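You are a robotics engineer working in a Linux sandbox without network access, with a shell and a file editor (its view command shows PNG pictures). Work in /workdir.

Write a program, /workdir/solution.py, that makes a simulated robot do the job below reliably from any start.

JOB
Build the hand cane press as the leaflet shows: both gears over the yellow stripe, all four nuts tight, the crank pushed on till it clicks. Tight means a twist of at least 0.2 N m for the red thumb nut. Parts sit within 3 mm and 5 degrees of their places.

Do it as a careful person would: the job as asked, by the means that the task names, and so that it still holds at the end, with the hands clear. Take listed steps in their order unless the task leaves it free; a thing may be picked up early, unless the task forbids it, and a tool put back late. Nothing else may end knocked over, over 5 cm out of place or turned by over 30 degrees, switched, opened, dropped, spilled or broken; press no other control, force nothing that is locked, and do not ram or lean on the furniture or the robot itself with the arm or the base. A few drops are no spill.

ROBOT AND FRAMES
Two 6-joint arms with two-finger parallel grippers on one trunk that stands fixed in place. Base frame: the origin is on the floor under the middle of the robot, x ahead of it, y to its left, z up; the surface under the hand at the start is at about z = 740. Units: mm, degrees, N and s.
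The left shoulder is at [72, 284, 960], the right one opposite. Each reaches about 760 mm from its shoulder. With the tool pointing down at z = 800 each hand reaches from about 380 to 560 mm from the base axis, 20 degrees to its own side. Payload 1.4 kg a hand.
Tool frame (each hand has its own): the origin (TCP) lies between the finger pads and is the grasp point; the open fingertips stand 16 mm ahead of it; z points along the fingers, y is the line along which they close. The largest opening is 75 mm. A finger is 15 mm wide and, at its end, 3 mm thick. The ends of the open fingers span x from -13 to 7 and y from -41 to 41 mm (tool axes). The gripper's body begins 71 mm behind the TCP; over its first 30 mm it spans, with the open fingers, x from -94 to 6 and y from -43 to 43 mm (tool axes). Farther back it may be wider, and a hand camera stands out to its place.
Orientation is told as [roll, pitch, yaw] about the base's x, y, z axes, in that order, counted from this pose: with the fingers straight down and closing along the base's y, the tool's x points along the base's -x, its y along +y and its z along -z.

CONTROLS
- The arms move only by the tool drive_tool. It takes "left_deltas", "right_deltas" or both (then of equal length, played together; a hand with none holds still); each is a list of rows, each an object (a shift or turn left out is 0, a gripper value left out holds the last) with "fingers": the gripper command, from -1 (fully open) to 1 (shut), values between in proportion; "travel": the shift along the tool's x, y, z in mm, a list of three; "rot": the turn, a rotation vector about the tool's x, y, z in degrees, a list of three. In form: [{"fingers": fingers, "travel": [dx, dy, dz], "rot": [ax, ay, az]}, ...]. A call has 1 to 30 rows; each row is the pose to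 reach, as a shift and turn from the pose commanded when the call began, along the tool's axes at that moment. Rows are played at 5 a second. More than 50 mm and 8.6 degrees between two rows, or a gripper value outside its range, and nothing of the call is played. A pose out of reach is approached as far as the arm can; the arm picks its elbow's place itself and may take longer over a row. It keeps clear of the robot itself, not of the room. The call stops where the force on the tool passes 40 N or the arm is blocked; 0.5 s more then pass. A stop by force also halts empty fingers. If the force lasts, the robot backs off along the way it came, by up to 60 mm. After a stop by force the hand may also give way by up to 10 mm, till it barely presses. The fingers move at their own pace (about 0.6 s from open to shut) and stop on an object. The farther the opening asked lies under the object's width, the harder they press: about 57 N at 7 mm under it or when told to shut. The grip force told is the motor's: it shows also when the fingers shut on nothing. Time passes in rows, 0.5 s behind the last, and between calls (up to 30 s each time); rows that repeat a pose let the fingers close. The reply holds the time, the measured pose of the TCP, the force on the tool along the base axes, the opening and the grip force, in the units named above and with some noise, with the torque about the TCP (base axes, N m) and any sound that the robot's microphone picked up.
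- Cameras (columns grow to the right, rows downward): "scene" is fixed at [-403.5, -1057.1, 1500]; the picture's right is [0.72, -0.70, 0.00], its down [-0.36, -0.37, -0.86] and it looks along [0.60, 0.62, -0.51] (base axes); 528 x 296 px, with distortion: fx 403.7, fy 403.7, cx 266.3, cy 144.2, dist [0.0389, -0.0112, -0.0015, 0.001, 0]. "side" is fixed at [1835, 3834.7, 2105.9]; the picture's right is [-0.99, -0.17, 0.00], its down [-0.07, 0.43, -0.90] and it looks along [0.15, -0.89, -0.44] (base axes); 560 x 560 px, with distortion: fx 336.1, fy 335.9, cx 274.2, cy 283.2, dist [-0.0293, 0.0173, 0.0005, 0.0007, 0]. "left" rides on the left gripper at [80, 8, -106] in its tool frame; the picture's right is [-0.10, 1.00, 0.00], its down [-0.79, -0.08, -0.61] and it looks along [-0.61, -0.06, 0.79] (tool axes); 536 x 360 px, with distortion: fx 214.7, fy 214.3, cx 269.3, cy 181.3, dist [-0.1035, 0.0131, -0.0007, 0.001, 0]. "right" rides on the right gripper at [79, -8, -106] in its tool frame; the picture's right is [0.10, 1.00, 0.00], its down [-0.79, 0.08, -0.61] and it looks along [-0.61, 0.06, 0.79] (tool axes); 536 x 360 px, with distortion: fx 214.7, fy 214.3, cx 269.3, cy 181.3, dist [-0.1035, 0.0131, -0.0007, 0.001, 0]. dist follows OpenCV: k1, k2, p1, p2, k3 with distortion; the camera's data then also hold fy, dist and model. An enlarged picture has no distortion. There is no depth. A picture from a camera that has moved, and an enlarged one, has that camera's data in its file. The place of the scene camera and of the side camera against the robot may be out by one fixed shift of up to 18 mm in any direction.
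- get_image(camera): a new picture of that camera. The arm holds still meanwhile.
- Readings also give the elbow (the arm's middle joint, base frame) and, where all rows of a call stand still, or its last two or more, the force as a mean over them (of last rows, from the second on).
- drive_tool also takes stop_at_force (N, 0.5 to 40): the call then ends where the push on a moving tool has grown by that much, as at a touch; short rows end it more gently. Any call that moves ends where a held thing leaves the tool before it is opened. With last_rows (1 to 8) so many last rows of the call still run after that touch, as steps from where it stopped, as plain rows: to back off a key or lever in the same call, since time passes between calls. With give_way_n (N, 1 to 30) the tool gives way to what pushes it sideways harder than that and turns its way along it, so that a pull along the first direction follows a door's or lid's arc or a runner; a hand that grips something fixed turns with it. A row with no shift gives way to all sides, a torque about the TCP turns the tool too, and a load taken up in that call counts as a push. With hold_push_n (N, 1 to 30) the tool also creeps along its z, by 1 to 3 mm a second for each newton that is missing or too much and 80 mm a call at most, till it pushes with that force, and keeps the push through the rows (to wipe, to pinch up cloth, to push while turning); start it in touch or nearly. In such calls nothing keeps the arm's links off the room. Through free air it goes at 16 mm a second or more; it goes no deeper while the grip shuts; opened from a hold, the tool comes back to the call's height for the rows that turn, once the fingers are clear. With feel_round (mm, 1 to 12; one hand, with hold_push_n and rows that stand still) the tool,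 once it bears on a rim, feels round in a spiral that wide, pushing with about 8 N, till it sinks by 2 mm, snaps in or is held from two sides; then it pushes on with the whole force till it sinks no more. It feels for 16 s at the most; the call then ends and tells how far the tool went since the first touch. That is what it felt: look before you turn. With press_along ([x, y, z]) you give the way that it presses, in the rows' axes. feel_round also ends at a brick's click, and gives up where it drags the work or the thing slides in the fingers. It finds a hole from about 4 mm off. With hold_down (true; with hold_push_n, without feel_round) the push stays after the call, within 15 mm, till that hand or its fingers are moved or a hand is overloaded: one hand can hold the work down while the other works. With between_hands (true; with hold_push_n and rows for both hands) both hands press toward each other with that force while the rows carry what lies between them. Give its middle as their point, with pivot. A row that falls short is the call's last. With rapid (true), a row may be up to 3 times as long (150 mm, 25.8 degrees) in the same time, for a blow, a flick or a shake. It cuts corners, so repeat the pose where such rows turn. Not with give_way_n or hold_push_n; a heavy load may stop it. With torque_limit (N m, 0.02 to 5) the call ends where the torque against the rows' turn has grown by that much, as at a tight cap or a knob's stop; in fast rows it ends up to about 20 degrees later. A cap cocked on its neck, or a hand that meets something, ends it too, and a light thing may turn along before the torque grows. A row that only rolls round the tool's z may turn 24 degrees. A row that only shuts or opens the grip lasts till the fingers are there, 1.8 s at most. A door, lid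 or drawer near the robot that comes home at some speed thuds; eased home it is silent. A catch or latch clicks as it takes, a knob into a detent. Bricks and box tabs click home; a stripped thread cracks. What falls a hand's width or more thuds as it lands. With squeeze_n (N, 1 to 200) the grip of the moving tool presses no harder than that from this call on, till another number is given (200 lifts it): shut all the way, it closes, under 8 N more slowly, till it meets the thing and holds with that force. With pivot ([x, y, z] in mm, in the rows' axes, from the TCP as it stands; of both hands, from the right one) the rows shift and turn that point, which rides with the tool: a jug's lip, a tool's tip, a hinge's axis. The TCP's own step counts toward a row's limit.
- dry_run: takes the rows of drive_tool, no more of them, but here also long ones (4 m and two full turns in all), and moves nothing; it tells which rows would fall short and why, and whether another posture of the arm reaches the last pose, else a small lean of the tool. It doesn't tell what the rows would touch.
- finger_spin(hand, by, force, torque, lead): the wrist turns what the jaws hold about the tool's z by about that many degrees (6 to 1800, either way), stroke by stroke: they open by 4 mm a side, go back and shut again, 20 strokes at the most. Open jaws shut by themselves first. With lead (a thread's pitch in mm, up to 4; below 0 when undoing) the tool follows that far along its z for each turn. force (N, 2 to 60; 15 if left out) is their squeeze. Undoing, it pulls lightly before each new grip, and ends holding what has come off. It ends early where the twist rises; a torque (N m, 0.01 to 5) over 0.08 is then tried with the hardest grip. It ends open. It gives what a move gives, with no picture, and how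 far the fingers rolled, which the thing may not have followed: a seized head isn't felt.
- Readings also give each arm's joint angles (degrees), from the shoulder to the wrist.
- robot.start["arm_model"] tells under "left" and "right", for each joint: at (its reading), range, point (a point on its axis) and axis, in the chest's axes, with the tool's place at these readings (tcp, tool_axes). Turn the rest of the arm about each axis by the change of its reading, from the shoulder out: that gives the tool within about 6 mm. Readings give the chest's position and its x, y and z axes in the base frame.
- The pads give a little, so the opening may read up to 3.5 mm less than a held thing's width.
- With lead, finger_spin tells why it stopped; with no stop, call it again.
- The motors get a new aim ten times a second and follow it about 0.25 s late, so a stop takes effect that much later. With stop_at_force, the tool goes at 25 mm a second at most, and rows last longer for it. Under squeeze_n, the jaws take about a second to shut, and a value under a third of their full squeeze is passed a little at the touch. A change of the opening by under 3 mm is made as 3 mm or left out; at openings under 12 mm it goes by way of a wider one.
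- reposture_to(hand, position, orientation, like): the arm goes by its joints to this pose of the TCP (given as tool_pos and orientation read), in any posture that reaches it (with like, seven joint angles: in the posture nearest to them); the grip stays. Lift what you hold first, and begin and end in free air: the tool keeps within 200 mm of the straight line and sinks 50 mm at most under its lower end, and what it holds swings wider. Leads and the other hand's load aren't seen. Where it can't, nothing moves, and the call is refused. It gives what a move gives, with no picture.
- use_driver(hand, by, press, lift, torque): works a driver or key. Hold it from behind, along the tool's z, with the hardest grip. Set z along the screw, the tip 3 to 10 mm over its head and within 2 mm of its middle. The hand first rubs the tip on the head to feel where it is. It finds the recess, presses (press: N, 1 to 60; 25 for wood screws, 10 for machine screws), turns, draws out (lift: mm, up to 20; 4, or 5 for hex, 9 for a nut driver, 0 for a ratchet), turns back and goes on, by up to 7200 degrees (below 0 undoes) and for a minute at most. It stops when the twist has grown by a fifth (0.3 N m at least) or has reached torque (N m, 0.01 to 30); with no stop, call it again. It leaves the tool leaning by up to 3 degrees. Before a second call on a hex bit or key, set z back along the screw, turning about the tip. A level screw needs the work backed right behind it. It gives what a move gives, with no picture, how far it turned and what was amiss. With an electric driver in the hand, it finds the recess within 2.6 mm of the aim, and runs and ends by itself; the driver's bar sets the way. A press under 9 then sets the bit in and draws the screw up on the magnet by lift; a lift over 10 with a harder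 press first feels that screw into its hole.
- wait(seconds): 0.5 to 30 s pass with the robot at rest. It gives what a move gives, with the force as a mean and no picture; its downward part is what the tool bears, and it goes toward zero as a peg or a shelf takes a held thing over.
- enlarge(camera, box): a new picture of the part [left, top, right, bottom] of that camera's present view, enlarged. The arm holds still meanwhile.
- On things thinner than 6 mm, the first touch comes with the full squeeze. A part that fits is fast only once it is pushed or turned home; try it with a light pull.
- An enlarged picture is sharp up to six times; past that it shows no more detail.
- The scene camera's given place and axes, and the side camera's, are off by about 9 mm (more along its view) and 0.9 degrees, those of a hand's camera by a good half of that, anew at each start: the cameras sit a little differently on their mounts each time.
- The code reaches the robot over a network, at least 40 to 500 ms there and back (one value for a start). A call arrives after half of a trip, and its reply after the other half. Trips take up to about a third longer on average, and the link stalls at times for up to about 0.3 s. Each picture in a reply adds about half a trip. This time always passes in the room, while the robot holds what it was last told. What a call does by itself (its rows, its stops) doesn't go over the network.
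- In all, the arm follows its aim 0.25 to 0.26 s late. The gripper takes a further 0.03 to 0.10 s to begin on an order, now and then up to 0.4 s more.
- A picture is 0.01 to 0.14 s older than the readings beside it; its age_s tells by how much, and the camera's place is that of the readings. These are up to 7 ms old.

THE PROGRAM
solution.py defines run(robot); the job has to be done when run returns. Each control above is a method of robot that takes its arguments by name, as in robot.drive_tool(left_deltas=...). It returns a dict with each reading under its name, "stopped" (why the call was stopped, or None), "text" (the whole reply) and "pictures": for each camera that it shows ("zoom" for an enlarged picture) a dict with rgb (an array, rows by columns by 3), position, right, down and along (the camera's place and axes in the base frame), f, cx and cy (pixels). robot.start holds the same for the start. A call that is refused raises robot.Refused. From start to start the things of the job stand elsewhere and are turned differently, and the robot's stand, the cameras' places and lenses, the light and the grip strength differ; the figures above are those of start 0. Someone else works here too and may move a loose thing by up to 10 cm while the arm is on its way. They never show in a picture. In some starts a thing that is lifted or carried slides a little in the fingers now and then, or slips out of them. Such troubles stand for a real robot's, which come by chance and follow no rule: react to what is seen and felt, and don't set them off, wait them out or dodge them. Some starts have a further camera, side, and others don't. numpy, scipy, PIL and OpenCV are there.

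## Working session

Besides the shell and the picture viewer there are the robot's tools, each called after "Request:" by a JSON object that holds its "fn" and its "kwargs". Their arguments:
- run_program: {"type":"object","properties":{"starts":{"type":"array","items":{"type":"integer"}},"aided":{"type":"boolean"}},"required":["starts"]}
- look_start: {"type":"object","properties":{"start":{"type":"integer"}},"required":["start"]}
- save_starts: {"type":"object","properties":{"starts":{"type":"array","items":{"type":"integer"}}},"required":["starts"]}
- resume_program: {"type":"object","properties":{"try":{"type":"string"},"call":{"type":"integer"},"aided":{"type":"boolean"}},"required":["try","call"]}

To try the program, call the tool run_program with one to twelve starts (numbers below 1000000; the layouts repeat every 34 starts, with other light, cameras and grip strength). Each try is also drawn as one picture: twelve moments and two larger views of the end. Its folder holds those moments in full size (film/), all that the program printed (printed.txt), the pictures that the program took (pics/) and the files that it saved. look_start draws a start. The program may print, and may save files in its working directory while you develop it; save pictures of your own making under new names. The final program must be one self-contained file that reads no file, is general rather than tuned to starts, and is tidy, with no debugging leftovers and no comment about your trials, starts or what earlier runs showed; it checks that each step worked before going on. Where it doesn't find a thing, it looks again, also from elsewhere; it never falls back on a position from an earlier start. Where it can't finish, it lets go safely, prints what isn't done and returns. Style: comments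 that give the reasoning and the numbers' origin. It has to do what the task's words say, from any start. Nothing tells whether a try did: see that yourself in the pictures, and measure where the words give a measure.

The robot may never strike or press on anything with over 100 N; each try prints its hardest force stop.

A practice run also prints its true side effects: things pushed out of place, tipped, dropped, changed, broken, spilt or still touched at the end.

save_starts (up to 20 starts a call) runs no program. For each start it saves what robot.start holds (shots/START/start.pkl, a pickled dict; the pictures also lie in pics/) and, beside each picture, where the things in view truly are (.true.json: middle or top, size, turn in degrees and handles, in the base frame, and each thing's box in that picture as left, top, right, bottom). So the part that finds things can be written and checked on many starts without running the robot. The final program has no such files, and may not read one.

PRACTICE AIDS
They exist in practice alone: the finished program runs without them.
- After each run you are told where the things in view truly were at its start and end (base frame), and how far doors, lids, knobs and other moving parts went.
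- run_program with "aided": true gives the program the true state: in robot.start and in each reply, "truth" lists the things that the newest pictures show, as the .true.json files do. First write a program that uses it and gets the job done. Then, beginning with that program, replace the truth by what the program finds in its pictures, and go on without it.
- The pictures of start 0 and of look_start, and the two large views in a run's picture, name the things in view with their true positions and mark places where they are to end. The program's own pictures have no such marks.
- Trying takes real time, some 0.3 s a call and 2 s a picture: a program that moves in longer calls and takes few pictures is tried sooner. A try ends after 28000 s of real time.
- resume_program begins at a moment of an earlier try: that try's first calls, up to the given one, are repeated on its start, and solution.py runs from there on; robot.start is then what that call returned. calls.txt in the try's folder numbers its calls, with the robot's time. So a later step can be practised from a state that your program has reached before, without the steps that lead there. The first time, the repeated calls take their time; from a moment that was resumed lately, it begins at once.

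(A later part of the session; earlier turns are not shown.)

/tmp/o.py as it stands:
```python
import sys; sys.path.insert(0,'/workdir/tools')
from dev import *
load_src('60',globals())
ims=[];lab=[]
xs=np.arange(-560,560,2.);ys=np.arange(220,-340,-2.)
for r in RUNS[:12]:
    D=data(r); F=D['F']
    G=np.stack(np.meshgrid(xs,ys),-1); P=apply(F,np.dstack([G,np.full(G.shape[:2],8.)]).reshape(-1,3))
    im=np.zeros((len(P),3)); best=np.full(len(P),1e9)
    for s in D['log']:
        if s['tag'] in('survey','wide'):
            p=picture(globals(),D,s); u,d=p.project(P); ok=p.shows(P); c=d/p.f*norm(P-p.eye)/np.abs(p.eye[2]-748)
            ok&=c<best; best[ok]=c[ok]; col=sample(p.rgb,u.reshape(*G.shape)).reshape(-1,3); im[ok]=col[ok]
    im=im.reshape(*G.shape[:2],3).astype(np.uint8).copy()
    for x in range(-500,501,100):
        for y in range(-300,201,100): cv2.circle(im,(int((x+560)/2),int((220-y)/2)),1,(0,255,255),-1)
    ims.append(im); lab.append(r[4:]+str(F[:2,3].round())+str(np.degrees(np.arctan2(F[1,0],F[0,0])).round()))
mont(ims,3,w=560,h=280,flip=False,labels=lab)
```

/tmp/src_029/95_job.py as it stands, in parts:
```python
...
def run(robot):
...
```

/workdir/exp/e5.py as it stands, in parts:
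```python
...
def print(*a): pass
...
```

```bash
cd /workdir; cat src/90_bench.py src/75_find.py
```

```text
# ----------------------------------------------------------------------------
# Getting about, and getting to know the bench
# ----------------------------------------------------------------------------
class Unfinished(Exception):
    """A step could not be done."""


def folded(side, yaw):
    """A posture with the hand drawn in, high above the table; yaw counts outward."""
    return np.array([yaw * side, -8, 92, 78, 0, 0.0])


def seek_frame(picture, point):
    """The best (pose, score) for the press frame, turned any way, along the line of sight to a point."""
    poses = np.array([pose(picture.eye + k * (point - picture.eye) - 50 * UP, rot('z', a))
                      for a in range(-180, 180, 6) for k in np.geomspace(0.75, 1.33, 9)])
    fits = [fit(picture, FRAME, T, springs(30, 6), (24, 16, 10, 6), 'green', most=200)
            for T in guesses(picture, FRAME, 'green', poses, 0.5, 10, 0.04)]
    T = max(fits, key=lambda found: found[1])[0]
    return max([fit(picture, FRAME, T @ twin, springs(30, 6), (10, 6, 4), 'green')[:2] for twin in HALF_TURN],
               key=lambda found: found[1])


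class Bench:
    """Both hands, and what they have seen."""
    FRAME_MET = 0.55      # share of the frame's edges that a true fit meets

    def __init__(self, robot):
        self.robot, self.hands = robot, {side: Hand(robot, name) for name, side in SIDES.items()}
        self.hands[1].mate, self.hands[-1].mate = self.hands[-1], self.hands[1]
        self.world = World(self.hands)
        self.stands, self.sightings = [], []      # where the frame has stood; (hand, readings, stand, frame in the camera)

    # -- getting about -------------------------------------------------------
    def travel(self, hand, q, opening=None):
        """To posture q, over the lowest arch that is clear; the other hand gets out of the way first."""
        other = hand.mate
        if np.abs(other.q - folded(other.side, 20)).max() > 6:
            self.arch(other, folded(other.side, 20))
        return self.arch(hand, q, opening) or self.arch(hand, q, opening)

    def arch(self, hand, q, opening=None):
        start, world, best = hand.q, self.world, (-np.inf, None)
        level = max(wrist_point(start)[1], wrist_point(q)[1])
        load = None if hand.part is None else apply(hand.held, hand.part.kind.shape.skin[::4])
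        for height in [-np.inf, level] + [h for h in (130, 180, 230, 280, 330, 380) if h > level + 20]:
            corners = [start, raised(start, height), raised((start + q) / 2, height), raised(q, height), q]
            legs = [np.linspace(a, b, int(np.abs(b - a).max() / 2) + 2)[1:] for a, b in zip(corners, corners[1:])
                    if np.abs(b - a).max() > 0.1] or [q[None]]
            path = np.vstack(legs)
            tools = forward(hand.side, path)
            if world.ground is None:
                clear, spare = np.full(len(path), np.inf), min(height - 200, 0)      # with the wrist this high the hand clears the press
            else:
                # The arm trails its aim and cuts corners, so away from the ends it needs more room.
                way = np.cumsum(norm(np.diff(np.vstack([hand.tool[:3, 3], tools[:, :3, 3]]), axis=0)))
                clear = world.clearance(hand.side, tools, max(hand.opening, opening or 0), world.solids(hand.part), load, 16)
                spare = (clear - np.minimum(0.25 * np.minimum(way, way[-1] - way) - 3, 22)).min()
            if spare > best[0] + 1:
                # Close to anything it goes by short rows, some 70 mm a second, so that a touch is a light one.
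                rows = np.convolve(clear < 14, np.ones(3))[1:-1] > 0
                rows[np.cumsum([len(leg) for leg in legs]) - 1] = True
                best = (spare, [start, *path[rows]])
            if spare >= 0:
                break
        hand.bias *= 0.5      # it holds for one posture only
        return hand.play(best[1][1:-1] + [q + DEADBAND * np.sign(q - best[1][-2])], opening)

    def viewpoint(self, hand, point, distance, heading, dip, roll=0, off=16):
        """The posture nearest to looking at a point from so far along this heading and dip, or None.

        The point then shows off degrees from the tool's z, where the fingers don't hide it.
        """
        a, e, d = [v.ravel() for v in np.meshgrid(np.arange(-100, 101, 10), np.arange(15, 86, 5),
                                                  distance * np.array([0.8, 1, 1.2, 1.45, 1.75]))]
        aim = rot('z', a) @ rot('y', e)
        tools = np.tile(np.eye(4), (len(a), 1, 1))
        tools[:, :3, :3] = aim @ rot('x', roll) @ rot('y', off - 90) @ TOOL_DOWN
        tools[:, :3, 3] = point - d[:, None] * aim[..., 0] - tools[:, :3, :3] @ hand.mount[:3, 3]
        q = joints(hand.side, tools)
        ends = np.array([(0, 45, 16), (0, -45, 16), *box((0, -94), (-65, 65), [-58]), (95, 0, -106), (-44, 0, -200)])
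        ends = ends @ tools[:, :3, :3].transpose(0, 2, 1) + tools[:, None, :3, 3]
        local, bench = apply(inv(self.world.press), ends), apply(inv(self.stands[0]), ends)
        over_press = (np.abs(local[..., 0]) < 170) & (np.abs(local[..., 1]) < 150)
        # High over the loose parts and higher over the press; short of the leaflet, the trunk and the other arm.
        free = ((ends[..., 2] > TABLE_Z + np.where(over_press, 235, 140)) & (bench[..., 1] < 40) & (ends[..., 0] > 185)).all(1)
        free &= (hand.slack(tools) > 8) & (tools[:, 1, 3] * hand.side > -120)
        cost = np.where(free, ((a - heading) / 25) ** 2 + ((e - dip) / 10) ** 2 + (np.log(d / distance) / 0.15) ** 2, np.inf)
        return q[cost.argmin()] if free.any() else None

    # -- the frame as a gauge for the arms -------------------------------------
    def sight_frame(self, hand, picture, T, score):
        """Notes a sighting; then fits the arms' joint offsets and the frame's stands to all sightings."""
        if score < self.FRAME_MET:
            return False
        if not self.stands:
            self.stands.append(T)
        self.sightings.append((hand.side, hand.read_q, len(self.stands) - 1, inv(picture.camera) @ T))

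        def unpack(p):
            return {1: p[:6], -1: p[6:12]}, [pose((x, y, TABLE_Z), rot('z', a)) for x, y, a in p[12:].reshape(-1, 3)]

        def misfit(p):
            offsets, stands = unpack(p)
            # A sighting is good to about 1.5 mm and 0.3 degrees; the offsets are some 2 degrees.
            return np.concatenate([gap(stands[k], forward(side, q + offsets[side] + sag(q)) @ self.hands[side].mount @ C)
                                   / np.repeat((1.5, 0.3), 3) for side, q, k, C in self.sightings] + [p[:12] / 2])

        start = np.concatenate([self.hands[1].offsets, self.hands[-1].offsets] +
                               [(*S[:2, 3], np.degrees(np.arctan2(S[1, 0], S[0, 0]))) for S in self.stands])
        offsets, self.stands = unpack(least_squares(misfit, start, loss='soft_l1', f_scale=2).x)
        for side, offset in offsets.items():
            self.hands[side].offsets = offset
        self.world.press = self.stands[-1]
        return True

    def fit_frame(self, picture, T, mm, reaches):
        """The frame's pose in a picture, expected within so many mm of T, and the share of its edges that were met."""
        screens = [(p.kind.shape, T @ p.pose, 1.0) for p in self.world.parts if p.fitted]
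        return fit(picture, FRAME, T, springs(mm, mm / 5), reaches, 'green', screens, most=700)[:2]

    def view_frame(self, hand, turned, dip, roll):
        """Sights the frame from the front, turned by so many degrees toward the hand's own side."""
        press = self.world.press
        middle, front = apply(press, 70 * UP), np.degrees(np.arctan2(press[1, 1], press[0, 1]))
        q = self.viewpoint(hand, middle, 300, front - turned * hand.side, dip, roll, 22)
        if q is None or not self.travel(hand, q, WIDEST):
            return False
        picture = hand.look(apply(press, FRAME.probes), 25)
        T = guesses(picture, FRAME, 'green', press[None], 0.4, 1, 0.04)[0]
        T, score = self.fit_frame(picture, self.fit_frame(picture, T, 30, (24, 16, 10))[0], 30, (6, 4))
        return self.sight_frame(hand, picture, T, score) or self.sight_frame(hand, picture, *seek_frame(picture, middle))

    def get_bearings(self):
        hands = list(self.hands.values())
        for hand in hands:
            hand.resync()
        drive_both(hands, [[folded(hand.side, -15)] for hand in hands], (WIDEST, WIDEST))
        for hand in hands:
            hand.find_mount()
        for yaw, hand in itertools.product((-15, -40, 10), hands):
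            if self.stands:
                break
            self.travel(hand, folded(hand.side, yaw))
            picture = hand.look()
            stats, middles = cv2.connectedComponentsWithStats((picture.colour('green') > 0.5).astype(np.uint8))[2:]
            points = picture.on_level(middles[1:], TABLE_Z + 50)
            areas = stats[1:, 4] * (norm(points[:, :2]) < 950) * (points[:, 0] > 150)      # within the arms' reach
            for k in np.argsort(-areas)[:2]:
                if areas[k] > 100 and not self.stands:
                    close = hand.look(points[k], 160)
                    self.sight_frame(hand, close, *seek_frame(close, points[k]))
        if not self.stands:
            raise Unfinished('the press frame was not found')
        for hand in hands[::-1]:
            # Views that differ in every joint, so that each offset shows.
            seen = [self.view_frame(hand, *view) for view in ((0, 30, 0), (20, 50, 60), (35, 55, -60), (70, 35, 0), (20, 65, 0))]
            if not any(seen):
                raise Unfinished(f'the {hand.name} camera could not make out the press frame')

    # -- the loose parts -------------------------------------------------------
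    def overview(self, hand, point, turned=0, distance=310, margin=160):
        """A picture of the table round a point, or None if the hand can't get a view of it."""
        toward = point - shoulder(hand.side)
        q = self.viewpoint(hand, point, distance, np.degrees(np.arctan2(toward[1], toward[0])) + turned, 65, 0, 14)
        return hand.look(point, margin) if q is not None and self.travel(hand, q, WIDEST) else None

    def balance(self, hand, picture):
        """Sets a camera's gains by the table top in front of the frame."""
        points = apply(self.stands[0], box(range(-60, 61, 10), range(-200, -94, 10), [0]))
        points = points[picture.shows(points)]
        if len(points) > 20:
            shade = np.median(sample(picture.rgb, picture.project(points)[0][None])[0], axis=0)
            # A saturated channel tells nothing; green is the last to get there but blue.
            hand.gains[:] = TABLE_RGB / shade if shade.max() < 240 else TABLE_RGB[1] / shade[1]

    def tour(self, turned=0, distance=310):
        pictures = []
        for side, hand in self.hands.items():
            for x, y in ((50, -170), (200, -160), (360, -160), (360, 10), (200, 10)):
                picture = self.overview(hand, apply(self.stands[0], (-side * x, y, BOARD)), turned * side, distance)
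                if picture is not None:
                    pictures.append(picture)
                    if x < 100 and len(self.stands) == 1:
                        self.balance(hand, picture)
        return pictures

    def note_parts(self, pictures):
        """Adds to the world the missing parts that the pictures show."""
        world = self.world
        known = [Part(p.kind, world.press @ p.pose if p.fitted else p.pose) for p in world.parts]
        found = find_parts(pictures, world.ground, world.press, known)
        for part in found:
            part.pose = shift(z=-world.hovering(part.kind, part.pose)) @ part.pose
            if part.kind in ROLLERS:
                world.fixtures.append((CRADLES, part.pose))
        world.parts += found
        return found

    def survey(self):
        pictures = self.tour()
        self.world.ground = Ground(pictures, self.stands[0])
        self.note_parts(pictures)
        if len(self.world.parts) < sum(SOUGHT.values()):
            self.note_parts(self.tour(25, 260))


# ----------------------------------------------------------------------------
# Recognising parts in a picture
# ----------------------------------------------------------------------------
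FAIR_FIT, GOOD_FIT = 0.62, 0.78      # outline likenesses: a wrong fit stays under the first; above the second it can't be bettered


def smoothness(picture, kind, skin):
    """Lowers the likeness of a part of plain steel on a striped patch: a roller's flutes offer edges to any model."""
    if not kind.shape.shiny:
        return 1.0
    u = picture.project(skin)[0][None]
    level = sample(picture.rgb, u) + 25
    return 1 - 0.4 * ramp(np.median(np.hypot(norm(sample(picture.gx, u) / level), norm(sample(picture.gy, u) / level))), 0.08, 0.14)


def likeness(picture, kind, T, screens=()):
    """How well the picture bears out a part at pose T, from 0 to 1, and the share of it that is in view."""
    edges = Edges(picture, kind.shape, T, 3, kind.colour, screens)
    seen = kind.shape.seen_skin(apply(inv(T), picture.eye), 150)
    skin = apply(T, kind.shape.skin[seen[kind.shape.coloured(seen, T[2, :3])]])
    skin = skin[picture.shows(skin, screens)]
    if edges.count < 20 or len(skin) < 10:
        return 0.0, 0.0
    met = (edges.weight * np.exp(-0.5 * (edges.offset / 1.2) ** 2)).sum(1)
    met = met / (met + 0.1)
    tint = sample(picture.colour(kind.colour), picture.project(skin)[0][None]).mean()
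    rim = edges.outline / (edges.outline.sum() + 1)
    around = sample(picture.colour(kind.colour), (edges.u + 5 * edges.n)[None])[0] @ rim
    score = (met.mean() + met @ rim) / 2 * (0.4 + 0.6 * tint) * (1 - 0.3 * ramp(around, 0.25, 0.6))
    return score * smoothness(picture, kind, skin), edges.share


def outline_likeness(picture, kind, T, screens=()):
    """As likeness, for a close look at a part that is expected there: glare or shade may spoil much of its colour."""
    edges = Edges(picture, kind.shape, T, 4, None, screens)
    skin = apply(T, kind.shape.skin[kind.shape.seen_skin(apply(inv(T), picture.eye), 150)])
    skin = skin[picture.shows(skin, screens)]
    if edges.outline.sum() < 15 or edges.count < 20 or len(skin) < 10:
        return 0.0, 0.0
    # The models are true to about 0.45 mm.
    met = (edges.weight * np.exp(-0.5 * (edges.offset / max(1.2, 0.45 * picture.scale(T[:3, 3]))) ** 2)).sum(1)
    met = met / (met + 0.1)
    tint = sample(picture.colour(kind.colour), picture.project(skin)[0][None]).mean()
    score = (met.mean() + met[edges.outline].mean()) / 2 * (1.2 if kind in ROLLERS else 1)      # teeth make a ragged outline
    return score * ramp(tint, -0.25, 0.35) * smoothness(picture, kind, skin), edges.share


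def refine(picture, kind, T, stiffness, mm, screens=(), belief=None):
    """Fits a part whose edges may lie so many mm off in the picture."""
    per_mm = picture.scale(apply(T, kind.shape.middle))
    reaches = np.geomspace(max(mm * per_mm, 4), 3, 3 + (mm * per_mm > 12)).astype(int)
    T = fit(picture, kind.shape, T, stiffness, reaches, kind.colour, screens, belief, 200)[0]
    if kind is NUT and per_mm > 3:      # from near, its ribs show; glare often hides the red of its top
        return max([fit(picture, kind.shape, T @ turn('z', a), stiffness, (8, 5, 3, 3), None, screens) for a in (0, 10, -10)],
                   key=lambda found: found[1])[0]
    return T


def best_fit(picture, kind, starts, stiffness, mm, screens=()):
    """The best (outline likeness, share in view, pose) that these starting poses lead to, by colour or without it."""
    found = []
    for T in starts:
        per_mm = picture.scale(apply(T, kind.shape.middle))
        plain = fit(picture, kind.shape, T, stiffness, np.geomspace(max(mm * per_mm, 4), 3, 4).astype(int), None, screens, None, 200)[0]
        for other in (refine(picture, kind, T, stiffness, mm, screens), plain):
            found.append((*outline_likeness(picture, kind, other, screens), other))
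    return max(found, key=lambda entry: entry[0])


def recognise(picture, kind, pixel, screens=()):
    """The best (likeness, pose) for a part of this kind that lies on the table at about this pixel."""
    shape, best = kind.shape, (0.0, None)
    foot = TABLE_Z + BOARD + (CRADLE if kind in ROLLERS else -2)      # rollers lie in cradles; a few parts are off the boards
    for leaning in (False, True)[:1 + kind.leans]:
        turns = kind.any_way() if leaning else kind.flat
        middles = turns @ shape.middle
        poses = np.tile(np.eye(4), (len(turns), 1, 1))
        poses[:, :3, :3] = turns
        poses[:, :3, 3] = picture.on_level(np.tile(pixel, (len(turns), 1)), foot - kind.lowest(turns) + middles[:, 2]) - middles
        for T in guesses(picture, shape, kind.colour, poses, 0.5, 8 if leaning else 4, 0.08):
            T[:3, 3] += (picture.eye - T[:3, 3]) * (foot - kind.lowest(T[:3, :3]) - T[2, 3]) / (picture.eye - T[:3, 3])[2]
            T = refine(picture, kind, T, springs((10, 10, 3), 10 if leaning else (0.6, 0.6, 10)), 0.1 * shape.radius + 2, screens)
            score, share = likeness(picture, kind, T, screens)
            # Most parts lie flat and the right way up; a part that is mostly hidden proves little.
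            score *= min(1, 0.1 + share) * (1 - 0.04 * leaning - 0.08 * ramp((T @ kind.twins)[:, 2, 2].max(), 0.7, -0.5))
            score *= 1 - 0.5 * ramp(abs(T[2, 3] + kind.lowest(T[:3, :3]) - foot), 10, 25)
            if score > best[0]:
                best = (score, T)
        if best[0] > kind.sure + 0.05 or best[0] < 0.25:
            break
    return best


def outline_mask(picture, shape, T):
    mask = np.zeros(picture.size[::-1], np.uint8)
    for piece in shape.pieces:
        u, depth = picture.project(apply(T, piece))
        if depth.min() > 20:
            cv2.fillConvexPoly(mask, cv2.convexHull(np.clip(u, -5000, 5000).round().astype(np.int32)), 1)
    spare = int(np.clip(4 * picture.f / picture.project(apply(T, shape.middle))[1], 1, 20))      # 4 mm
    return cv2.dilate(mask, np.ones((2 * spare + 1,) * 2)) > 0


def spots(picture, kind, zone, most):
    """Pixels in the zone (a mask) round which there is enough of the kind's colour to be such a part."""
    scale = 0.25
    tint = picture.shrunk(picture.colour(kind.colour) * zone, scale)
    rows, columns = np.indices(tint.shape)
    pixels = (np.dstack([columns, rows]) + 0.5) / scale - 0.5
    per_mm = scale * picture.f / picture.project(picture.on_level(pixels, TABLE_Z + 20))[1]
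    sides = np.sort(np.ptp(kind.shape.corners, axis=0))
    sigma = 0.5 * kind.shape.radius * np.median(per_mm)
    # The colour's area within a Gaussian window, against that of the part's smallest face.
    area = cv2.GaussianBlur(tint / per_mm ** 2, (0, 0), sigma, borderType=cv2.BORDER_CONSTANT) * 2 * np.pi * sigma ** 2
    found = []
    while len(found) < most and area.max() > 0.3 * sides[0] * sides[1]:
        at = np.unravel_index(area.argmax(), area.shape)
        found.append(pixels[at])
        area[np.hypot(rows - at[0], columns - at[1]) < 0.7 * np.sqrt(sides[1] * sides[2]) * per_mm[at]] = 0
    return found


class Part:
    def __init__(self, kind, T):
        self.kind, self.pose, self.fitted = kind, T, False
        self.rise = 0.0      # how much higher than that it showed in the last close look, by the arm's errors

    @property
    def middle(self):
        return apply(self.pose, self.kind.shape.middle)

    def overlaps(self, other):
        """Whether the two would fill the same room, so that one of them is a mistake."""
        small, large = sorted((self, other), key=lambda part: part.kind.shape.radius)
        points = apply(inv(large.pose) @ small.pose, small.kind.shape.skin[::5])
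        return np.mean(large.kind.shape.distance(points) < 3) > 0.3


class Ground:
    """The table top and the two boards as convex outlines in the base's x and y, from their colours."""
    CELL = 3.0

    def __init__(self, pictures, bench):
        self.bench = bench
        cells = np.stack(np.meshgrid(np.arange(-570, 570, self.CELL), np.arange(-390, 240, self.CELL), [BOARD / 2]), -1)[:, :, 0]
        self.cells = apply(bench, cells)
        votes = np.zeros((3,) + cells.shape[:2])
        for picture in pictures:
            u, depth = picture.project(self.cells)
            hidden = np.any([outline_mask(picture, shape, T) for shape, T, _ in picture.screens + [(FRAME, bench, 0)]], axis=0)
            weight = picture.inside(u) * (1 - sample(hidden.astype(np.float32), u)) * (300 / np.maximum(depth, 150)) ** 4
            votes += weight * np.array([np.ones_like(weight), *[sample(picture.colour(c), u) for c in ('wood', 'board')]])
        seen, wood, board = votes
        board = self.patches(board > 0.5 * seen + 0.01, 5)
        self.boards = [self.rectangle(self.cells[half]) for half in (board & (cells[..., 0] < 0), board & (cells[..., 0] > 0))
                       if half.sum() * self.CELL ** 2 > 100 ** 2]
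        self.table = cv2.convexHull(self.cells[board | self.patches(wood > 0.5 * seen + 0.01, 11)][:, :2].astype(np.float32))[:, 0]

    def patches(self, mask, thinnest):
        """A mask without streaks under so many cells wide, and without patches under 60 mm square."""
        mask = cv2.morphologyEx(mask.astype(np.uint8), cv2.MORPH_CLOSE, np.ones((3, 3)))
        labels, stats = cv2.connectedComponentsWithStats(cv2.morphologyEx(mask, cv2.MORPH_OPEN, np.ones((thinnest,) * 2)))[1:3]
        return (labels > 0) & (stats[:, 4] * self.CELL ** 2 > 60 ** 2)[labels]

    @staticmethod
    def rectangle(points):
        """The rectangle round the points along whose sides most of them lie; parts may hide its corners."""
        turns = rot('z', np.arange(0, 90, 0.5))[:, :2, :2]
        turned = points[::3, :2] @ turns
        low, high = turned.min(1), turned.max(1)
        k = ((turned < low[:, None] + 10) | (turned > high[:, None] - 10)).sum((1, 2)).argmax()
        return np.array([low[k], (high[k, 0], low[k, 1]), high[k], (low[k, 0], high[k, 1])]) @ turns[k].T

    @staticmethod
    def within(outline, points):
        """How far points lie inside a convex outline, in mm."""
        inward = unit((np.roll(outline, -1, axis=0) - outline) @ [[0, 1], [-1, 0]])
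        inward *= np.sign(np.sum((outline.mean(0) - outline) * inward, axis=1))[:, None]
        return (points[..., :2] @ inward.T - np.sum(outline * inward, axis=1)).min(-1)

    def on_board(self, points):
        return np.max([self.within(b, points) for b in self.boards] + [np.full(points.shape[:-1], -1e3)], axis=0)

    def height(self, points):
        """The level of what lies beneath; a board's edge is known to a few mm only."""
        return TABLE_Z + BOARD * ramp(self.on_board(points), -5, -1)

    def beyond(self, points):
        """How far points lie behind the far edge of the nearer board, where the leaflet and the wall begin."""
        local = apply(inv(self.bench), points)
        ends = [apply(inv(self.bench), np.c_[b, np.zeros(4)]) for b in self.boards]
        far = [max([e[:, 1].max() for e in ends if s * e[:, 0].mean() > 0] + [80]) for s in (-1, 1)]
        return local[..., 1] - np.where(local[..., 0] < -150, far[0], far[1])

    def zone(self, picture):
        """The pixels in which a part that lies on the table could show."""
        points = picture.on_level(np.dstack(np.indices(picture.size[::-1])[::-1]), TABLE_Z + 15)
        return (self.within(self.table, points) > -15) & (self.beyond(points) < 12)


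def long_end(pictures, T):
    """How much steel shows where only the long roller has a shaft; the two are alike otherwise."""
    steel = [0.5]
    for picture in pictures:
        if picture.shows(apply(T, [(-50, 0, 0), (100, 0, 0)])).all():
            end = apply(refine(picture, SHORT, T, springs(5, 2), 6), [(x, 0, 0) for x in range(84, 101, 2)])
            steel.append(sample(picture.colour(SHORT.colour), picture.project(end)[0][None]).mean())
    return np.mean(steel)


def find_parts(pictures, ground, press, known):
    """Looks for all parts that are not among the known ones; returns those found."""
    zones, screens, parts = [ground.zone(picture) for picture in pictures], [], list(known)

    def explain(shape, T):
        screens.append((shape, T, 1.0))
        for picture, zone in zip(pictures, zones):
            zone &= ~outline_mask(picture, shape, T)

    for picture, zone in zip(pictures, zones):
        for shape, T, _ in picture.screens:
            zone &= ~outline_mask(picture, shape, T)
    for shape, T in [(FRAME, press)] + [(part.kind.shape, part.pose) for part in known]:
        explain(shape, T)

    def possible(part):
        return (ground.within(ground.table, part.middle) > -8 and ground.beyond(part.middle) < 5
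                and not any(part.overlaps(other) for other in parts))

    # First the sure matches of all kinds, so that no weak one takes the spot of another kind's part.
    tried = {kind: [] for kind in SOUGHT}
    for doubt, kind in itertools.product((0, 0.1, 0.2), SOUGHT):
        for _ in range(SOUGHT[kind] - sum(kind is (SHORT if part.kind is LONG else part.kind) for part in parts)):
            # Spots far from a picture's border go first: there the whole part shows.
            places = [(picture, u) for picture, zone in zip(pictures, zones) for u in spots(picture, kind, zone, 4)]
            places.sort(key=lambda place: -np.minimum(place[1], place[0].size - place[1]).min() / place[0].f)
            for picture, u in places:
                if not any(other is picture and norm(spot - u) < 12 for _, _, other, spot in tried[kind]):
                    score, T = recognise(picture, kind, u, screens)
                    tried[kind].append((score, Part(kind, T), picture, u))
                    if score > kind.sure and possible(Part(kind, T)):
                        break
            fits = [entry for entry in tried[kind] if entry[0] > kind.sure - doubt and possible(entry[1])]
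            if not fits:
                break
            parts.append(max(fits, key=lambda entry: entry[0])[1])
            explain(kind.shape, parts[-1].pose)
    rollers = [part for part in parts[len(known):] if part.kind is SHORT]
    if rollers and not any(part.kind is LONG for part in known):
        ends = [long_end(pictures, part.pose) for part in rollers]
        if max(ends) > 0.5 or sum(part.kind is SHORT for part in parts) == 2:
            rollers[np.argmax(ends)].kind = LONG
    return parts[len(known):]
```

```bash
cd /workdir; ls; ls runs 2>/dev/null | tail; ls -d */029* 029* 2>/dev/null; cat tools/ovs.py; cat exp/spy.py; cat exp/r1.py exp/o.py
```

```text
__pycache__
exp
pics
runs
shots
solution.py
src
start0
tools
view
029_start35
029_start36
029_start37
029_start38
029_start39
029_start43
029_start44
029_start46
029_start51
029_start55
runs/029_start35
runs/029_start36
runs/029_start37
runs/029_start38
runs/029_start39
runs/029_start43
runs/029_start44
runs/029_start46
runs/029_start51
runs/029_start55
import sys,glob; sys.path.insert(0,'/workdir/tools')
from dev import *
r=sys.argv[1]; sel=[]
for a in sys.argv[2:]:
    s,ns=a.split(':')
    for n in ns.split(','):
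        lo,hi=(n.split('-')*2)[:2] if '-' not in n else n.split('-')
        sel+=[(f'{s}:{int(f[-8:-4])}',f) for f in sorted(glob.glob(f'/workdir/runs/{r}_start{s}/ov/*.jpg')) if int(lo)<=int(f[-8:-4])<=int(hi)]
nx=1 if len(sel)==1 else 2 if len(sel)<=4 else 3 if len(sel)<=9 else 4; w={1:900,2:640,3:480,4:400}[nx]
mont([cv2.imread(f)[...,::-1] for _,f in sel],nx,w=w,h=w*2//3,flip=False,labels=[n for n,_ in sel])
# ---- development wrapper: logs, overlays, checkpoints ----
import pickle,time,os,functools,traceback,builtins
np.set_printoptions(precision=1,suppress=True,linewidth=200)
LOGF=open('log.txt','w'); os.makedirs('ov',exist_ok=True); os.makedirs('ck',exist_ok=True)
STATE=dict(calls=0,depth=0,pic=None,t=0.)
def log(*a):
    LOGF.write(f"{STATE['calls']:4d} {'  '*STATE['depth']}"+' '.join(f'{x:.2f}' if isinstance(x,(float,np.floating)) else str(x) for x in a)+'\n'); LOGF.flush()
SHAPES={k.name:k.shape for k in [*SOUGHT,LONG]}; SHAPES.update(frame=FRAME,cradles=CRADLES,f0=FINGER_SHAPES[0],f1=FINGER_SHAPES[1],body=BODY_SHAPE)
NAMED={**{'S'+n:s for n,s in SHAPES.items()},**{'K'+k.name:k for k in [*SOUGHT,LONG]}}
class Spy:
    def __init__(s,r): s.r=r; s.start=r.start
    def __getattr__(s,n):
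        f=getattr(s.r,n)
        if n=='Refused': return f
        def g(**k):
            r=f(**k); STATE['calls']+=1; STATE['t']=r.get('time',STATE['t']); STATE['reply']=r
            if r.get('truth'): STATE['truth']=r['truth']
            if STATE['t']>globals().get('LIMIT',1e9): raise KeyboardInterrupt('time')
            t=r['text']; extra=[l for l in t.split('\n') if l.strip() and not l.startswith(('left_','right_','time','chest')) and 'joints allow' not in l and not l.startswith(('stops so far','hardest press','head pan'))]
            if n!='enlarge' and (r['stopped'] or extra): log('!!',n,r['stopped'],' | '.join(extra)[:400])
            return r
        return g
def flush_pic():
    p=STATE['pic']
    if p is None: return
    im=(255*np.clip(p.rgb/255,0,1)**0.8).astype(np.uint8); im=cv2.resize(im,None,fx=2,fy=2,interpolation=cv2.INTER_CUBIC)
    for (S,_),(T,scr) in p.fits.items():
        k,_=S.seen_edges(apply(inv(T),p.eye)); X=apply(T,S.points[k]); X=X[p.shows(X,scr)]
        for a,b in (p.project(X)[0]*2+.5).round().astype(int): cv2.circle(im,(int(a),int(b)),1,(255,0,255) if S is FRAME else (0,255,255),-1)
    cv2.imwrite(f'ov/{p.n:04d}.jpg',im[::-1,::-1,::-1],[1,88]); STATE['pic']=None
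_look,_fit,_like=Hand.look,fit,likeness
def look_(s,*a,**k):
    flush_pic(); p=_look(s,*a,**k); p.n=STATE['calls']; p.fits={}; STATE['pic']=p
    d=dict(STATE['reply']['pictures']['zoom']); d['rgb']=cv2.imencode('.png',d['rgb'])[1]
    pickle.dump(dict(pic=d,camera=p.camera,tool=s.tool,opening=s.opening,gains=s.gains.copy(),side=s.side,held=s.held if s.part else None,kind=s.part.kind.name if s.part else None,
        press=JOB[0].world.press if JOB and JOB[0].world else None,where=STATE.get('where')),open(f'ov/{p.n:04d}.pkl','wb'))
    return p
Hand.look=look_
def fit(picture,shape,T,stiffness,reaches,colour=None,screens=(),belief=None,most=400):
    r=_fit(picture,shape,T,stiffness,reaches,colour,screens,belief,most)
    if not STATE.get('quiet') and hasattr(picture,'fits'):
        picture.fits[(shape,tuple(np.round(T[:3,3]/40)))]=(r[0],screens)
        log('fit',[n for n,s in SHAPES.items() if s is shape],r[1],r[2].count,gap(T,r[0]))
    return r
def likeness(picture,kind,T,screens=()):
    r=_like(picture,kind,T,screens)
    if not STATE.get('quiet'): log('likeness',kind.name,*r)
    return r
_best=best_fit
def best_fit(picture,kind,starts,stiffness,mm,screens=()):
    q=STATE.get('quiet'); STATE['quiet']=True
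    try: r=_best(picture,kind,starts,stiffness,mm,screens)
    finally: STATE['quiet']=q
    if not q and hasattr(picture,'fits'):
        key=(kind.shape,tuple(np.round(r[2][:3,3]/40)))
        picture.scores=getattr(picture,'scores',{})
        if r[0]>picture.scores.get(key,-1): picture.scores[key]=r[0]; picture.fits[key]=(r[2],screens)
        log('best',kind.name,r[0],r[1],gap(starts[0],r[2]))
    return r
def _mishap(s,*a):
    Exception.__init__(s,*a); log('MISHAP',*a)
Mishap.__init__=_mishap
def quiet(name):
    f=globals()[name]
    def g(*a,**k):
        q=STATE.get('quiet'); STATE['quiet']=True
        try: r=f(*a,**k)
        finally: STATE['quiet']=q
        if not q and name=='recognise':
            log('recognise',a[1].name,r[0])
            if r[1] is not None: a[0].fits[(a[1].shape,'r')]=(r[1],())
        if name=='find_parts':
            for p in r:
                log('found',p.kind.name,p.middle,'up',p.pose[2,:3])
                for pic in a[0]: pic.fits[(p.kind.shape,id(p))]=(p.pose,())
            for pic in a[0]: STATE['pic']=pic; flush_pic()
        return r
    globals()[name]=g
for n in ('recognise','find_parts','seek_frame'): quiet(n)
def brief(x):
    if isinstance(x,Hand): return x.name
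    if isinstance(x,Part): return f'{x.kind.name}@{x.middle}'
    if isinstance(x,Place): return f'{x.kind.name}>{x.pose[:3,3]}'
    if isinstance(x,np.ndarray): return f'T{x[:3,3]}' if x.shape==(4,4) else str(x) if x.size<8 else '.'
    if isinstance(x,(tuple,list)) and len(x)<5: return '('+','.join(brief(y) for y in x)+')'
    if isinstance(x,(float,np.floating)): return f'{x:.2f}'
    return str(x) if isinstance(x,(int,bool,str,np.integer,np.bool_,type(None))) else '.'
def trace(cls,name):
    f=getattr(cls,name)
    def g(s,*a,**k):
        log(name,*[brief(x) for x in a]); STATE['depth']+=1; w=STATE.get('where'); STATE['where']=name
        try: r=f(s,*a,**k)
        finally: STATE['depth']-=1; STATE['where']=w
        log(name,'->',brief(r)); return r
    setattr(cls,name,g)
def aimed(name):
    f=getattr(Hand,name)
    def g(s,T,*a,**k):
        r=f(s,T,*a,**k); log(s.name,name,T[:3,3],'miss',gap(T,s.tool),'F',s.reading('contact_force'),'open',s.opening); return r
    setattr(Hand,name,g)
for n in ('glide','settle'): aimed(n)
aimed('rattle')
_grip=Hand.grip
def grip_(s,o,*a,**k):
    T=s.tool; _grip(s,o,*a,**k); log(s.name,'grip',o,'->',s.opening,s.reading('finger_force'),'moved',gap(T,s.tool))
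Hand.grip=grip_
_both=drive_both
def drive_both(hands,aims,*a,**k):
    r=_both(hands,aims,*a,**k); log('both',*[f"{h.tool[:3,3]} lag{gap(forward(h.side,q[-1]),h.tool)} F{h.reading('contact_force')}" for h,q in zip(hands,aims)]); return r
_arch=Bench.arch
def arch_(s,h,q,*a):
    r=_arch(s,h,q,*a); log(h.name,'arch',q,'miss',gap(forward(h.side,q),h.tool),'dq',(h.q-q).round(2).tolist()); return r
Bench.arch=arch_
for c in (Bench,Handler,Builder):
    for n,f in list(vars(c).items()):
        if callable(f) and not isinstance(f,staticmethod) and n not in('__init__','arch','travel','viewpoint','sight_frame','balance','relocate','attempt','end_costs','fit_frame','build','left_to_do','check_way'): trace(c,n)
def held_log(name):
    f=getattr(Builder,name)
    def g(s,hand,*a,**k):
        r=None
        try: r=f(s,hand,*a,**k); return r
        finally:
            if hand.part:
                press=r if isinstance(r,np.ndarray) else a[1] if name=='push_on' else None
                if press is not None:
                    T=inv(press)@hand.tool@hand.held; log('HELD',name,T[:3,3],rotvec(T[:3,:3]),'F',hand.reading('contact_force'))
    setattr(Builder,name,g)
for n in ('insert','push_on','line_up'): held_log(n)
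def truth():
    T=STATE.get('truth') or []; f=[t for t in T if 'frame' in t['name']]
    if not f: return log('TRUTH none')
    F=pose((*f[0]['centre'][:2],740),rot('z',f[0]['yaw'])); W=JOB[0].world.press
    if F[:3,0]@W[:3,0]<0: F=F@turn('z',180)
    out=[]
    for t in T:
        c=apply(inv(F),t['centre'])
        if abs(c[0])<150 and abs(c[1])<90 and t is not f[0]: out.append(f"{t['name'].split()[0][:5]}{c.round().astype(int).tolist()}y{(t['yaw']-f[0]['yaw']+90)%180-90:.0f}t{t['tilt']}".replace(' ',''))
    log('TRUTH',f[0]['centre'][:2],f[0]['yaw'],' '.join(out))
JOB=[]; TRACE=[]
_take=Hand.take
def take_(s,reply,command):
    _take(s,reply,command); TRACE.append(dict(j=s.reading('joint angles'),pos=s.reading('tool_pos'),call=STATE['calls'],side=s.side,q=s.read_q,aim=joints(s.side,s.command),F=s.reading('contact_force'),M=s.reading('ft_torque'),part=s.part.kind.name if s.part else None,where=STATE.get('where'),tag=STATE.get('tag'),true=s.q,bias=s.bias.copy(),held=s.held))
Hand.take=take_
class P(pickle.Pickler):
    def persistent_id(s,o):
        if isinstance(o,Spy): return 'robot'
        if isinstance(o,(Shape,Kind)):
            for n,v in NAMED.items():
                if v is o: return n
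        if isinstance(o,type) and o.__name__ in('Hand','Part','World','Ground','Place','Builder'): return 'C'+o.__name__
def checkpoint(job,tag,**extra):
    flush_pic(); P(open(f'ck/{tag}.pkl','wb')).dump((STATE['calls'],job,extra)); log('CHECKPOINT',tag,'call',STATE['calls'],'t',STATE['t'],'cpu',time.process_time(),'rss',__import__('resource').getrusage(0).ru_maxrss//1000,time.strftime('%H:%M:%S'))
def restore(robot,path):
    class U(pickle.Unpickler):
        def persistent_load(s,n): return robot if n=='robot' else globals()[n[1:]] if n[0]=='C' else NAMED[n]
    STATE['calls'],job,extra=U(open(path,'rb')).load()
    fresh=leaflet()
    for a,b in zip(fresh,job.steps):
        for x,y in zip(a,b): x.part=y.part; x.done=getattr(y,'done',y.part is not None)
    for h in job.hands.values():
        for k,v in dict(bias=np.zeros(6),weight=0.,push=np.zeros(3),retreat=[],clicked=False).items(): h.__dict__.setdefault(k,v)
        h.__dict__.pop('droop',None)
    for p in job.world.parts: p.__dict__.setdefault('rise',0.)
    job.hands[1].mate,job.hands[-1].mate=job.hands[-1],job.hands[1]; job.world.hands=job.hands; job.world.__dict__.setdefault('missed',[]); job.__dict__.setdefault('doubts',[]); job.steps=fresh; job.__dict__.setdefault('frame_moved',False); JOB[:]=[job]
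    return job
_play=Hand.play
def play_(s,aims,*a,**k):
    r=_play(s,aims,*a,**k)
    if STATE.get('where') in('screw_down','tighten'): log('play',len(aims),k,r,'M',s.reading('ft_torque').round(2).tolist(),'F',s.reading('contact_force'),'lag',gap(s.tool,forward(s.side,aims[-1])))
    return r
Hand.play=play_
def guarded(f):
    def run(robot):
        try: f(Spy(robot))
        except (Exception,KeyboardInterrupt): log(traceback.format_exc()); builtins.print(traceback.format_exc()[-600:])
        flush_pic(); pickle.dump(TRACE,open('trace.pkl','wb'))
    return run
@guarded
def run(robot):
    job=Builder(robot); JOB[:]=[job]
    job.get_bearings(); job.survey(); checkpoint(job,'survey')
    job.attempt(job.draw_near,job.end_costs); checkpoint(job,'near')
    failed=set()
    for n in ORDER:
        step=job.steps[n]
        for m in range(step[0].kind.count):
            if failed & {2,3,4,5} and n in (3,4,5,6,10) or 7 in failed and n==8: continue
            try: job.attempt(job.fit_one,step)
            except Unfinished as e: log('UNFINISHED',e); failed.add(n)
            truth(); checkpoint(job,f's{n}_{m}')
    job.stand_clear()
    job.view_frame(job.hands[-1],60,45,0); truth()
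    job.view_frame(job.hands[1],20,50,0); truth()
    print('failed',failed,'doubts',job.doubts)
ORDER=range(11)
LIMIT=2900
```

```bash
cd /workdir; cat src/85_plan.py
```

```text
# ----------------------------------------------------------------------------
# Planning: which hand takes a part how, and where it is put down on the way
# ----------------------------------------------------------------------------
HOVER = 60.0      # above a grip, the fingertips then clear the tallest loose part
CRADLES = Shape(mirrored([box((56, 68), (-18, 18), (-32, 0))], 'x'), pitch=10)
# Turns of the tool about the middle of the pads that lower one finger, with or without drawing back by 3 mm.
SKEWS = [shift(z=7 - back) @ turn('x', a) @ shift(z=-7) for a in (12, -12, 24, -24) for back in (0, 3)]


def strain(room):
    """The cost of a posture with so many degrees left to the joints' limits."""
    return np.where(room > 4, (np.maximum(14 - room, 0) / 5) ** 2, np.inf)


def tightness(clearance):
    return np.where(clearance > 0, 4 * (1 - clearance / AMPLE) ** 2, np.inf)


def lifted(tools, mm):
    """Tool poses raised by so many mm, in the plane of the pads so that they slide off what they held."""
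    out = np.array(tools)
    y = out[..., :3, 1]
    out[..., :3, 3] += mm * unit(UP - y[..., 2:] * y)
    return out


class World:
    """What is known to lie where."""

    def __init__(self, hands):
        self.hands, self.press, self.ground, self.parts, self.fixtures = hands, None, None, [], []
        self.missed = []      # (side, tool pose) of the grips that came to nothing

    def solids(self, *without, press=None):
        press = self.press if press is None else press
        return ([(FRAME, press)] + self.fixtures +
                [(p.kind.shape, press @ p.pose if p.fitted else p.pose) for p in self.parts if p not in without])

    def screens(self, part, press=None):
        """What may hide a part from a camera."""
        return [(shape, T, 1.0) for shape, T in self.solids(part, press=press) if shape is not CRADLES]

    def hovering(self, kind, T):
        """How far a part at pose T would be above its rest on the table, a board or cradles."""
        if np.all(np.abs(apply(inv(self.press) @ T, kind.shape.middle)[:2]) < FRAME.probes[-1, :2]):
            return 0.0      # it lies in the press, at whatever height it shows
        corners = apply(T, kind.shape.corners)
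        return (corners[:, 2] - self.ground.height(corners)).min() - CRADLE * (kind in ROLLERS)

    def clearance(self, side, tools, openings, solids, load=None, spare=0.0):
        """Of the hand and forearm at each tool pose, and of the points (tool axes) of what it holds.

        It is reckoned up to AMPLE + spare.
        """
        q = joints(side, tools)
        reach, height = wrist_point(q)
        wrist = shoulder(side) + rot('z', q[:, 0])[..., 0] * (reach[:, None] + 20) + UP * height[:, None]
        knuckle = tools[:, :3, 3] - HAND * tools[:, :3, 2] - TCP_OFF_AXIS * tools[:, :3, 0]
        points, margins = [hand_points(tools, openings), np.stack([wrist, knuckle], 1)], [HAND_SAMPLES[:, 3], [48, 48]]
        if load is not None:
            points.append(load @ tools[:, :3, :3].transpose(0, 2, 1) + tools[:, None, :3, 3])
            margins.append(np.full(len(load), 3))
        points, margins = np.concatenate(points, 1).astype(np.float32), np.concatenate(margins)
        out = room(points, margins + spare, solids) + spare
        rows, columns = np.nonzero(points[..., 2] - margins < TABLE_Z + BOARD + AMPLE + spare)
        low = points[rows, columns]
        # A fingertip that brushes the table does no harm, so less room is wanted there.
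        np.minimum.at(out, rows, 3 * (low[:, 2] - margins[columns] - self.ground.height(low)))
        # The robot's trunk ends about 175 mm ahead of its axis and 925 mm up.
        out = np.minimum(out, (np.maximum(points[..., 0] - 175, points[..., 2] - 925) - margins).min(1))
        # The leaflet leans back by about a third of its height.
        some = points[:, ::7]
        return np.minimum(out, (25 + 0.35 * (some[..., 2] - TABLE_Z) - self.ground.beyond(some)).min(1))

    def reach_costs(self, side, tools, level=TABLE_Z):
        """The cost of each of these tool poses above a bare top at that level."""
        cost = np.full(tools.shape[:-2], np.inf)
        down = (tools[..., 2, 2] < -0.15) & (np.abs(tools[..., 2, 1]) < 0.9) & ((tools[..., 2, :] @ HAND_CORNERS.T).min(-1) > level)
        tools, slack = tools[down], self.hands[side].slack
        cost[down] = strain(np.minimum(slack(tools), slack(lifted(tools, HOVER)))) + (1 + tools[:, 2, 2]) ** 2 * 4
        return cost

    def table_costs(self, side, widths, tools, solids, wanted=True):
        """As reach_costs for the wanted ones of some grips, with the solids and the table in the way."""
        cost = np.where(np.reshape(wanted, (-1, 1)), self.reach_costs(side, tools), np.inf)
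        for mm in (0, 25, HOVER):
            i, j = np.nonzero(cost < np.inf)
            if len(i):
                tight = tightness(self.clearance(side, lifted(tools[i, j], mm), np.minimum(widths[i] + 2 * PLAY, WIDEST), solids))
                cost[i, j] += tight if mm == 0 else 0.2 * tight
        for tool in [T for other, T in self.missed if other == side]:
            cost += 8 * ((norm(tools[..., :3, 3] - tool[:3, 3]) < 30) & ((tools[..., :3, :3] * tool[:3, :3]).sum((-1, -2)) > 2.7))
        return cost

    def pick_costs(self, side, part, later=None, without=None):
        """The cost of each grip on a part where it lies, the tool's poses for them, and the part's span between the fingers.

        later: what each grip will cost afterward. Unless a good one fits square, the fingers may
        also close askew; the part then rights itself between the pads.
        """
        kind, wanted = part.kind, True if later is None else later < np.inf
        tools = part.pose @ kind.grips
        options = [(self.table_costs(side, kind.widths, tools, self.solids(part, without), wanted), tools, kind.widths)]
        if later is None or (options[0][0].min(1) + later).min() > later.min() + 12:
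            skewed = [(tools @ skew, kind.widths, norm(gap(np.eye(4), skew))) for skew in SKEWS]
            for a in (15, -15, 30, -30, 45, -45)[:6 if kind in PLATES else 0 if kind in ROLLERS else 2]:
                swung = turn('z', a) @ tools
                swung[..., :3, 3] += (tools - swung)[..., :3, :] @ (0, 0, 7, 1)
                skewed.append((swung, (kind.widths + 15 * np.sin(np.radians(abs(a)))) / np.cos(np.radians(a)), abs(a)))
            wanted = wanted & (options[0][0].min(1) == np.inf)
            options += [(self.table_costs(side, spans, other, self.solids(without), wanted) + 6 + degrees / 3, other, spans)
                        for other, spans, degrees in skewed]
        costs, tools, spans = [np.array(column) for column in zip(*options)]
        k, (i, j) = costs.argmin(0), np.indices(costs.shape[1:])
        return costs[k, i, j], tools[k, i, j], spans[k, i]

    def place_costs(self, side, place, press, hand=None):
        """The cost of each grip for fitting a part, and how far above its place the hand has to let go.

        Given a hand that holds it already, only that grip is judged, and by 3 mm and degrees more kindly.
        """
        kind, solids = place.kind, [(FRAME, press)] + [(p.kind.shape, press @ p.pose) for p in self.parts if p.fitted]
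        grips, widths, grace = (kind.grips, kind.widths, 0) if hand is None else (inv(hand.held)[None, None], np.array([hand.width]), 3)
        corners = [*place.way, place.pose]
        poses = corners[:1] + [T for a, b in zip(corners, corners[1:]) for T in line(a, b, 5 if place.drop > 10 else 15, 5)]
        cost = np.zeros(grips.shape[:2])
        drop, going = np.full(cost.shape, np.inf), np.ones(cost.shape, bool)
        if kind is CRANK:    # it is pushed on by its hub; the farther the wrist is off the shaft's line, the more it bends
            going = (norm(grips[..., 1:3, 3]) < 10 + 2 * grace) & (np.abs(grips[..., 0, 1]) < 0.5)
            cost = (norm((grips @ (-TCP_OFF_AXIS, 0, -HAND, 1))[..., 1:3]) / 60) ** 2 + angle(place.pose[:3, 2], UP) / 15
        for T in poses:
            i, j = np.nonzero(going)
            tools, offset = press @ T @ grips[i, j], T[:3, 3] - place.pose[:3, 3]
            here = strain(self.hands[side].slack(tools) + grace) + np.where(tools[:, 2, 2] < 0.1 + 0.05 * grace, 0, np.inf)
            ok = here < np.inf
            if ok.any():
                here[ok] += tightness(self.clearance(side, tools[ok], widths[i[ok]] + 7, solids) + 0.5 + grace)
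            ok = here < (np.where(norm(offset) < place.drop, 2 + cost[i, j], np.inf) if place.drop > 10 else np.inf)
            going[i, j] = ok
            cost[i[ok], j[ok]], drop[i[ok], j[ok]] = np.maximum(cost[i, j], here)[ok], norm(offset)
        if kind is NUT:      # the camera has to see its top from well above, and held upright it doesn't swivel
            sight_line = unit((grips @ self.hands[side].mount[:, 3])[..., :3])
            cost = cost + 8 * (1 + grips[..., 2, 2]) + (np.maximum(angle(sight_line, UP) - 45, 0) / 12) ** 2
        return np.where(drop <= place.drop + 0.1 + grace, cost + drop / 15, np.inf), drop

    def strokes(self, side, place, grip):
        """For every 5 degrees that a grip on a nut is turned clockwise, how much farther the hand can turn from there."""
        tools = self.press @ place.pose @ turn('z', -np.arange(0, 360, 5)) @ grip
        free = (self.hands[side].slack(tools) > 5) & (self.hands[side].slack(shift(z=35) @ tools) > 1)
        if free.any():
            free[free] = self.clearance(side, shift(z=3) @ tools[free], 42, self.solids(place.part)) > 0
        # A step must also be a short one for the wrist, which can't pass from one end of its roll to the other.
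        q = joints(side, tools)
        free &= np.roll(free, -1) & (np.abs(np.roll(q, -1, axis=0) - q).max(1) < 20)
        return 5 * np.cumprod([np.roll(free, -k) for k in range(46)], axis=0).sum(0)

    def resting_places(self, kind, solids):
        """Spots well inside the table's edge that are clear of the solids.

        Returns for each spot the poses in which a part could rest there, and their costs.
        """
        ground, shape, cells = self.ground, kind.shape, self.ground.cells.copy()
        cells[..., 2] = ground.height(cells)
        free = np.min([solid.distance(apply(inv(T), cells[::2, ::2] + (0, 0, z))) for solid, T in solids for z in (5, 25)], axis=0)
        spots = cells[::5, ::5].reshape(-1, 3)
        spots = spots[(ground.within(ground.table, spots) > min(shape.radius, 45) + 15) & (ground.beyond(spots) < -shape.radius)]
        rests = kind.flat[::1 if len(kind.twins) > 4 else 3]
        outlines = (box(*np.linspace(shape.probes[0], shape.probes[-1], 4).T) - shape.middle) @ rests.transpose(0, 2, 1)
        covered = spots[:, None, None, :2] + outlines[..., :2]      # by each spot and way of resting
        index = np.round((covered - cells[0, 0, :2]) @ ground.bench[:2, 1::-1] / (2 * ground.CELL)).astype(int)
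        index = tuple(np.moveaxis(np.clip(index, 0, np.array(free.shape) - 1), -1, 0))
        clear, board = free[index].min(-1), ground.on_board(cells[::2, ::2])[index]
        cost = np.where(clear > 10, (np.maximum(60 - clear, 0) / 20) ** 2, np.inf) + (norm(spots[:, None, :2] - (400, 0)) / 250) ** 2
        cost += 25 * ((board.min(-1) < 2) & (board.max(-1) > -8))      # on a board's edge it would lean
        cost += 3 * (1 - (rests[:, None] @ kind.twins[:, :3, :3])[..., 2, 2].max(-1))      # rather upright
        best = []
        for k in np.argsort(cost.min(1)):
            if len(best) < 24 and all(norm(spots[k] - spots[best]) > 44):
                best.append(k)
        return np.array([[pose(spot - R @ shape.middle * (1, 1, 0) - UP * kind.lowest(R), R) for R in rests] for spot in spots[best]]), cost[best]

    def stopover(self, part, starts, ends, keep_out=()):
        """Where to put a part down so that a hand can take it to its place from there.

        starts and ends: for each side, the costs of the grips for taking it now and for fitting it.
        Returns (cost, side, pose, that side's grip costs there), or None.
        """
        kind, solids = part.kind, self.solids(part) + list(keep_out)
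        poses, extra = self.resting_places(kind, solids)
        reach = {side: np.vstack([self.reach_costs(side, some[:, None, None] @ kind.grips, some[0, 2, 3] + kind.lowest(some[0, :3, :3])).min(-1)
                                  for some in poses]) for side in starts}
        spots, poses, extra = np.indices(extra.shape)[0].ravel(), poses.reshape(-1, 4, 4), extra.ravel()
        first, last = [{side: cost.min(1) + kind.grip_costs for side, cost in costs.items()} for costs in (starts, ends)]

        def cheapest(costs, there):
            return np.min([(costs[side] + there[side]).min(-1) for side in there], axis=0)

        def total(there):
            return cheapest(first, there) + np.minimum(cheapest(last, there), 80)

        # A grip that won't do for fitting it may still do for carrying it on to a second stop.
        onward = extra + cheapest(last, reach)
        last = {side: np.minimum(last[side], 25 + kind.grip_costs + (reach[side] + onward[:, None]).min(0)) for side in reach}
        bounds = extra + total(reach)
        best, tried = (np.inf,), np.zeros(spots[-1] + 1)
        for k in np.argsort(bounds):
            if bounds[k] >= best[0] - 3 or tried.sum() >= 30 and best[0] < np.inf:
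                break
            if tried[spots[k]] < (4 if best[0] < np.inf else 10):
                tried[spots[k]] += 1
                wanted = {side: (first[side] < np.inf) | (last[side] + reach[side][k] < bounds[k] + 8) for side in starts}
                there = {side: self.table_costs(side, kind.widths, poses[k] @ kind.grips, solids, wanted[side]) for side in starts}
                cost = extra[k] + total({side: there[side].min(1) for side in there})
                if cost < best[0]:
                    side = min(there, key=lambda side: (first[side] + there[side].min(1)).min())
                    best = (cost, side, poses[k], there[side])
        return best if best[0] < np.inf else None
```

```bash
cd /workdir; for s in 35 36 37 38 43 44 55; do ls runs/029_start$s/ov/*.jpg | tail -1; done; python3 - <<'E'
import sys,glob,subprocess
args=[f"{s}:{int(sorted(glob.glob(f'/workdir/runs/029_start{s}/ov/*.jpg'))[-2][-8:-4])}" for s in (35,36,37,38,43,44,55)]
print(args); subprocess.run(['python3','tools/ovs.py','029',*args])
E
```

```text
runs/029_start35/ov/1384.jpg
runs/029_start36/ov/1210.jpg
runs/029_start37/ov/1280.jpg
runs/029_start38/ov/1521.jpg
runs/029_start43/ov/1254.jpg
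runs/029_start44/ov/1350.jpg
runs/029_start55/ov/1166.jpg
['35:1381', '36:1207', '37:1277', '38:1518', '43:1251', '44:1347', '55:1163']
```

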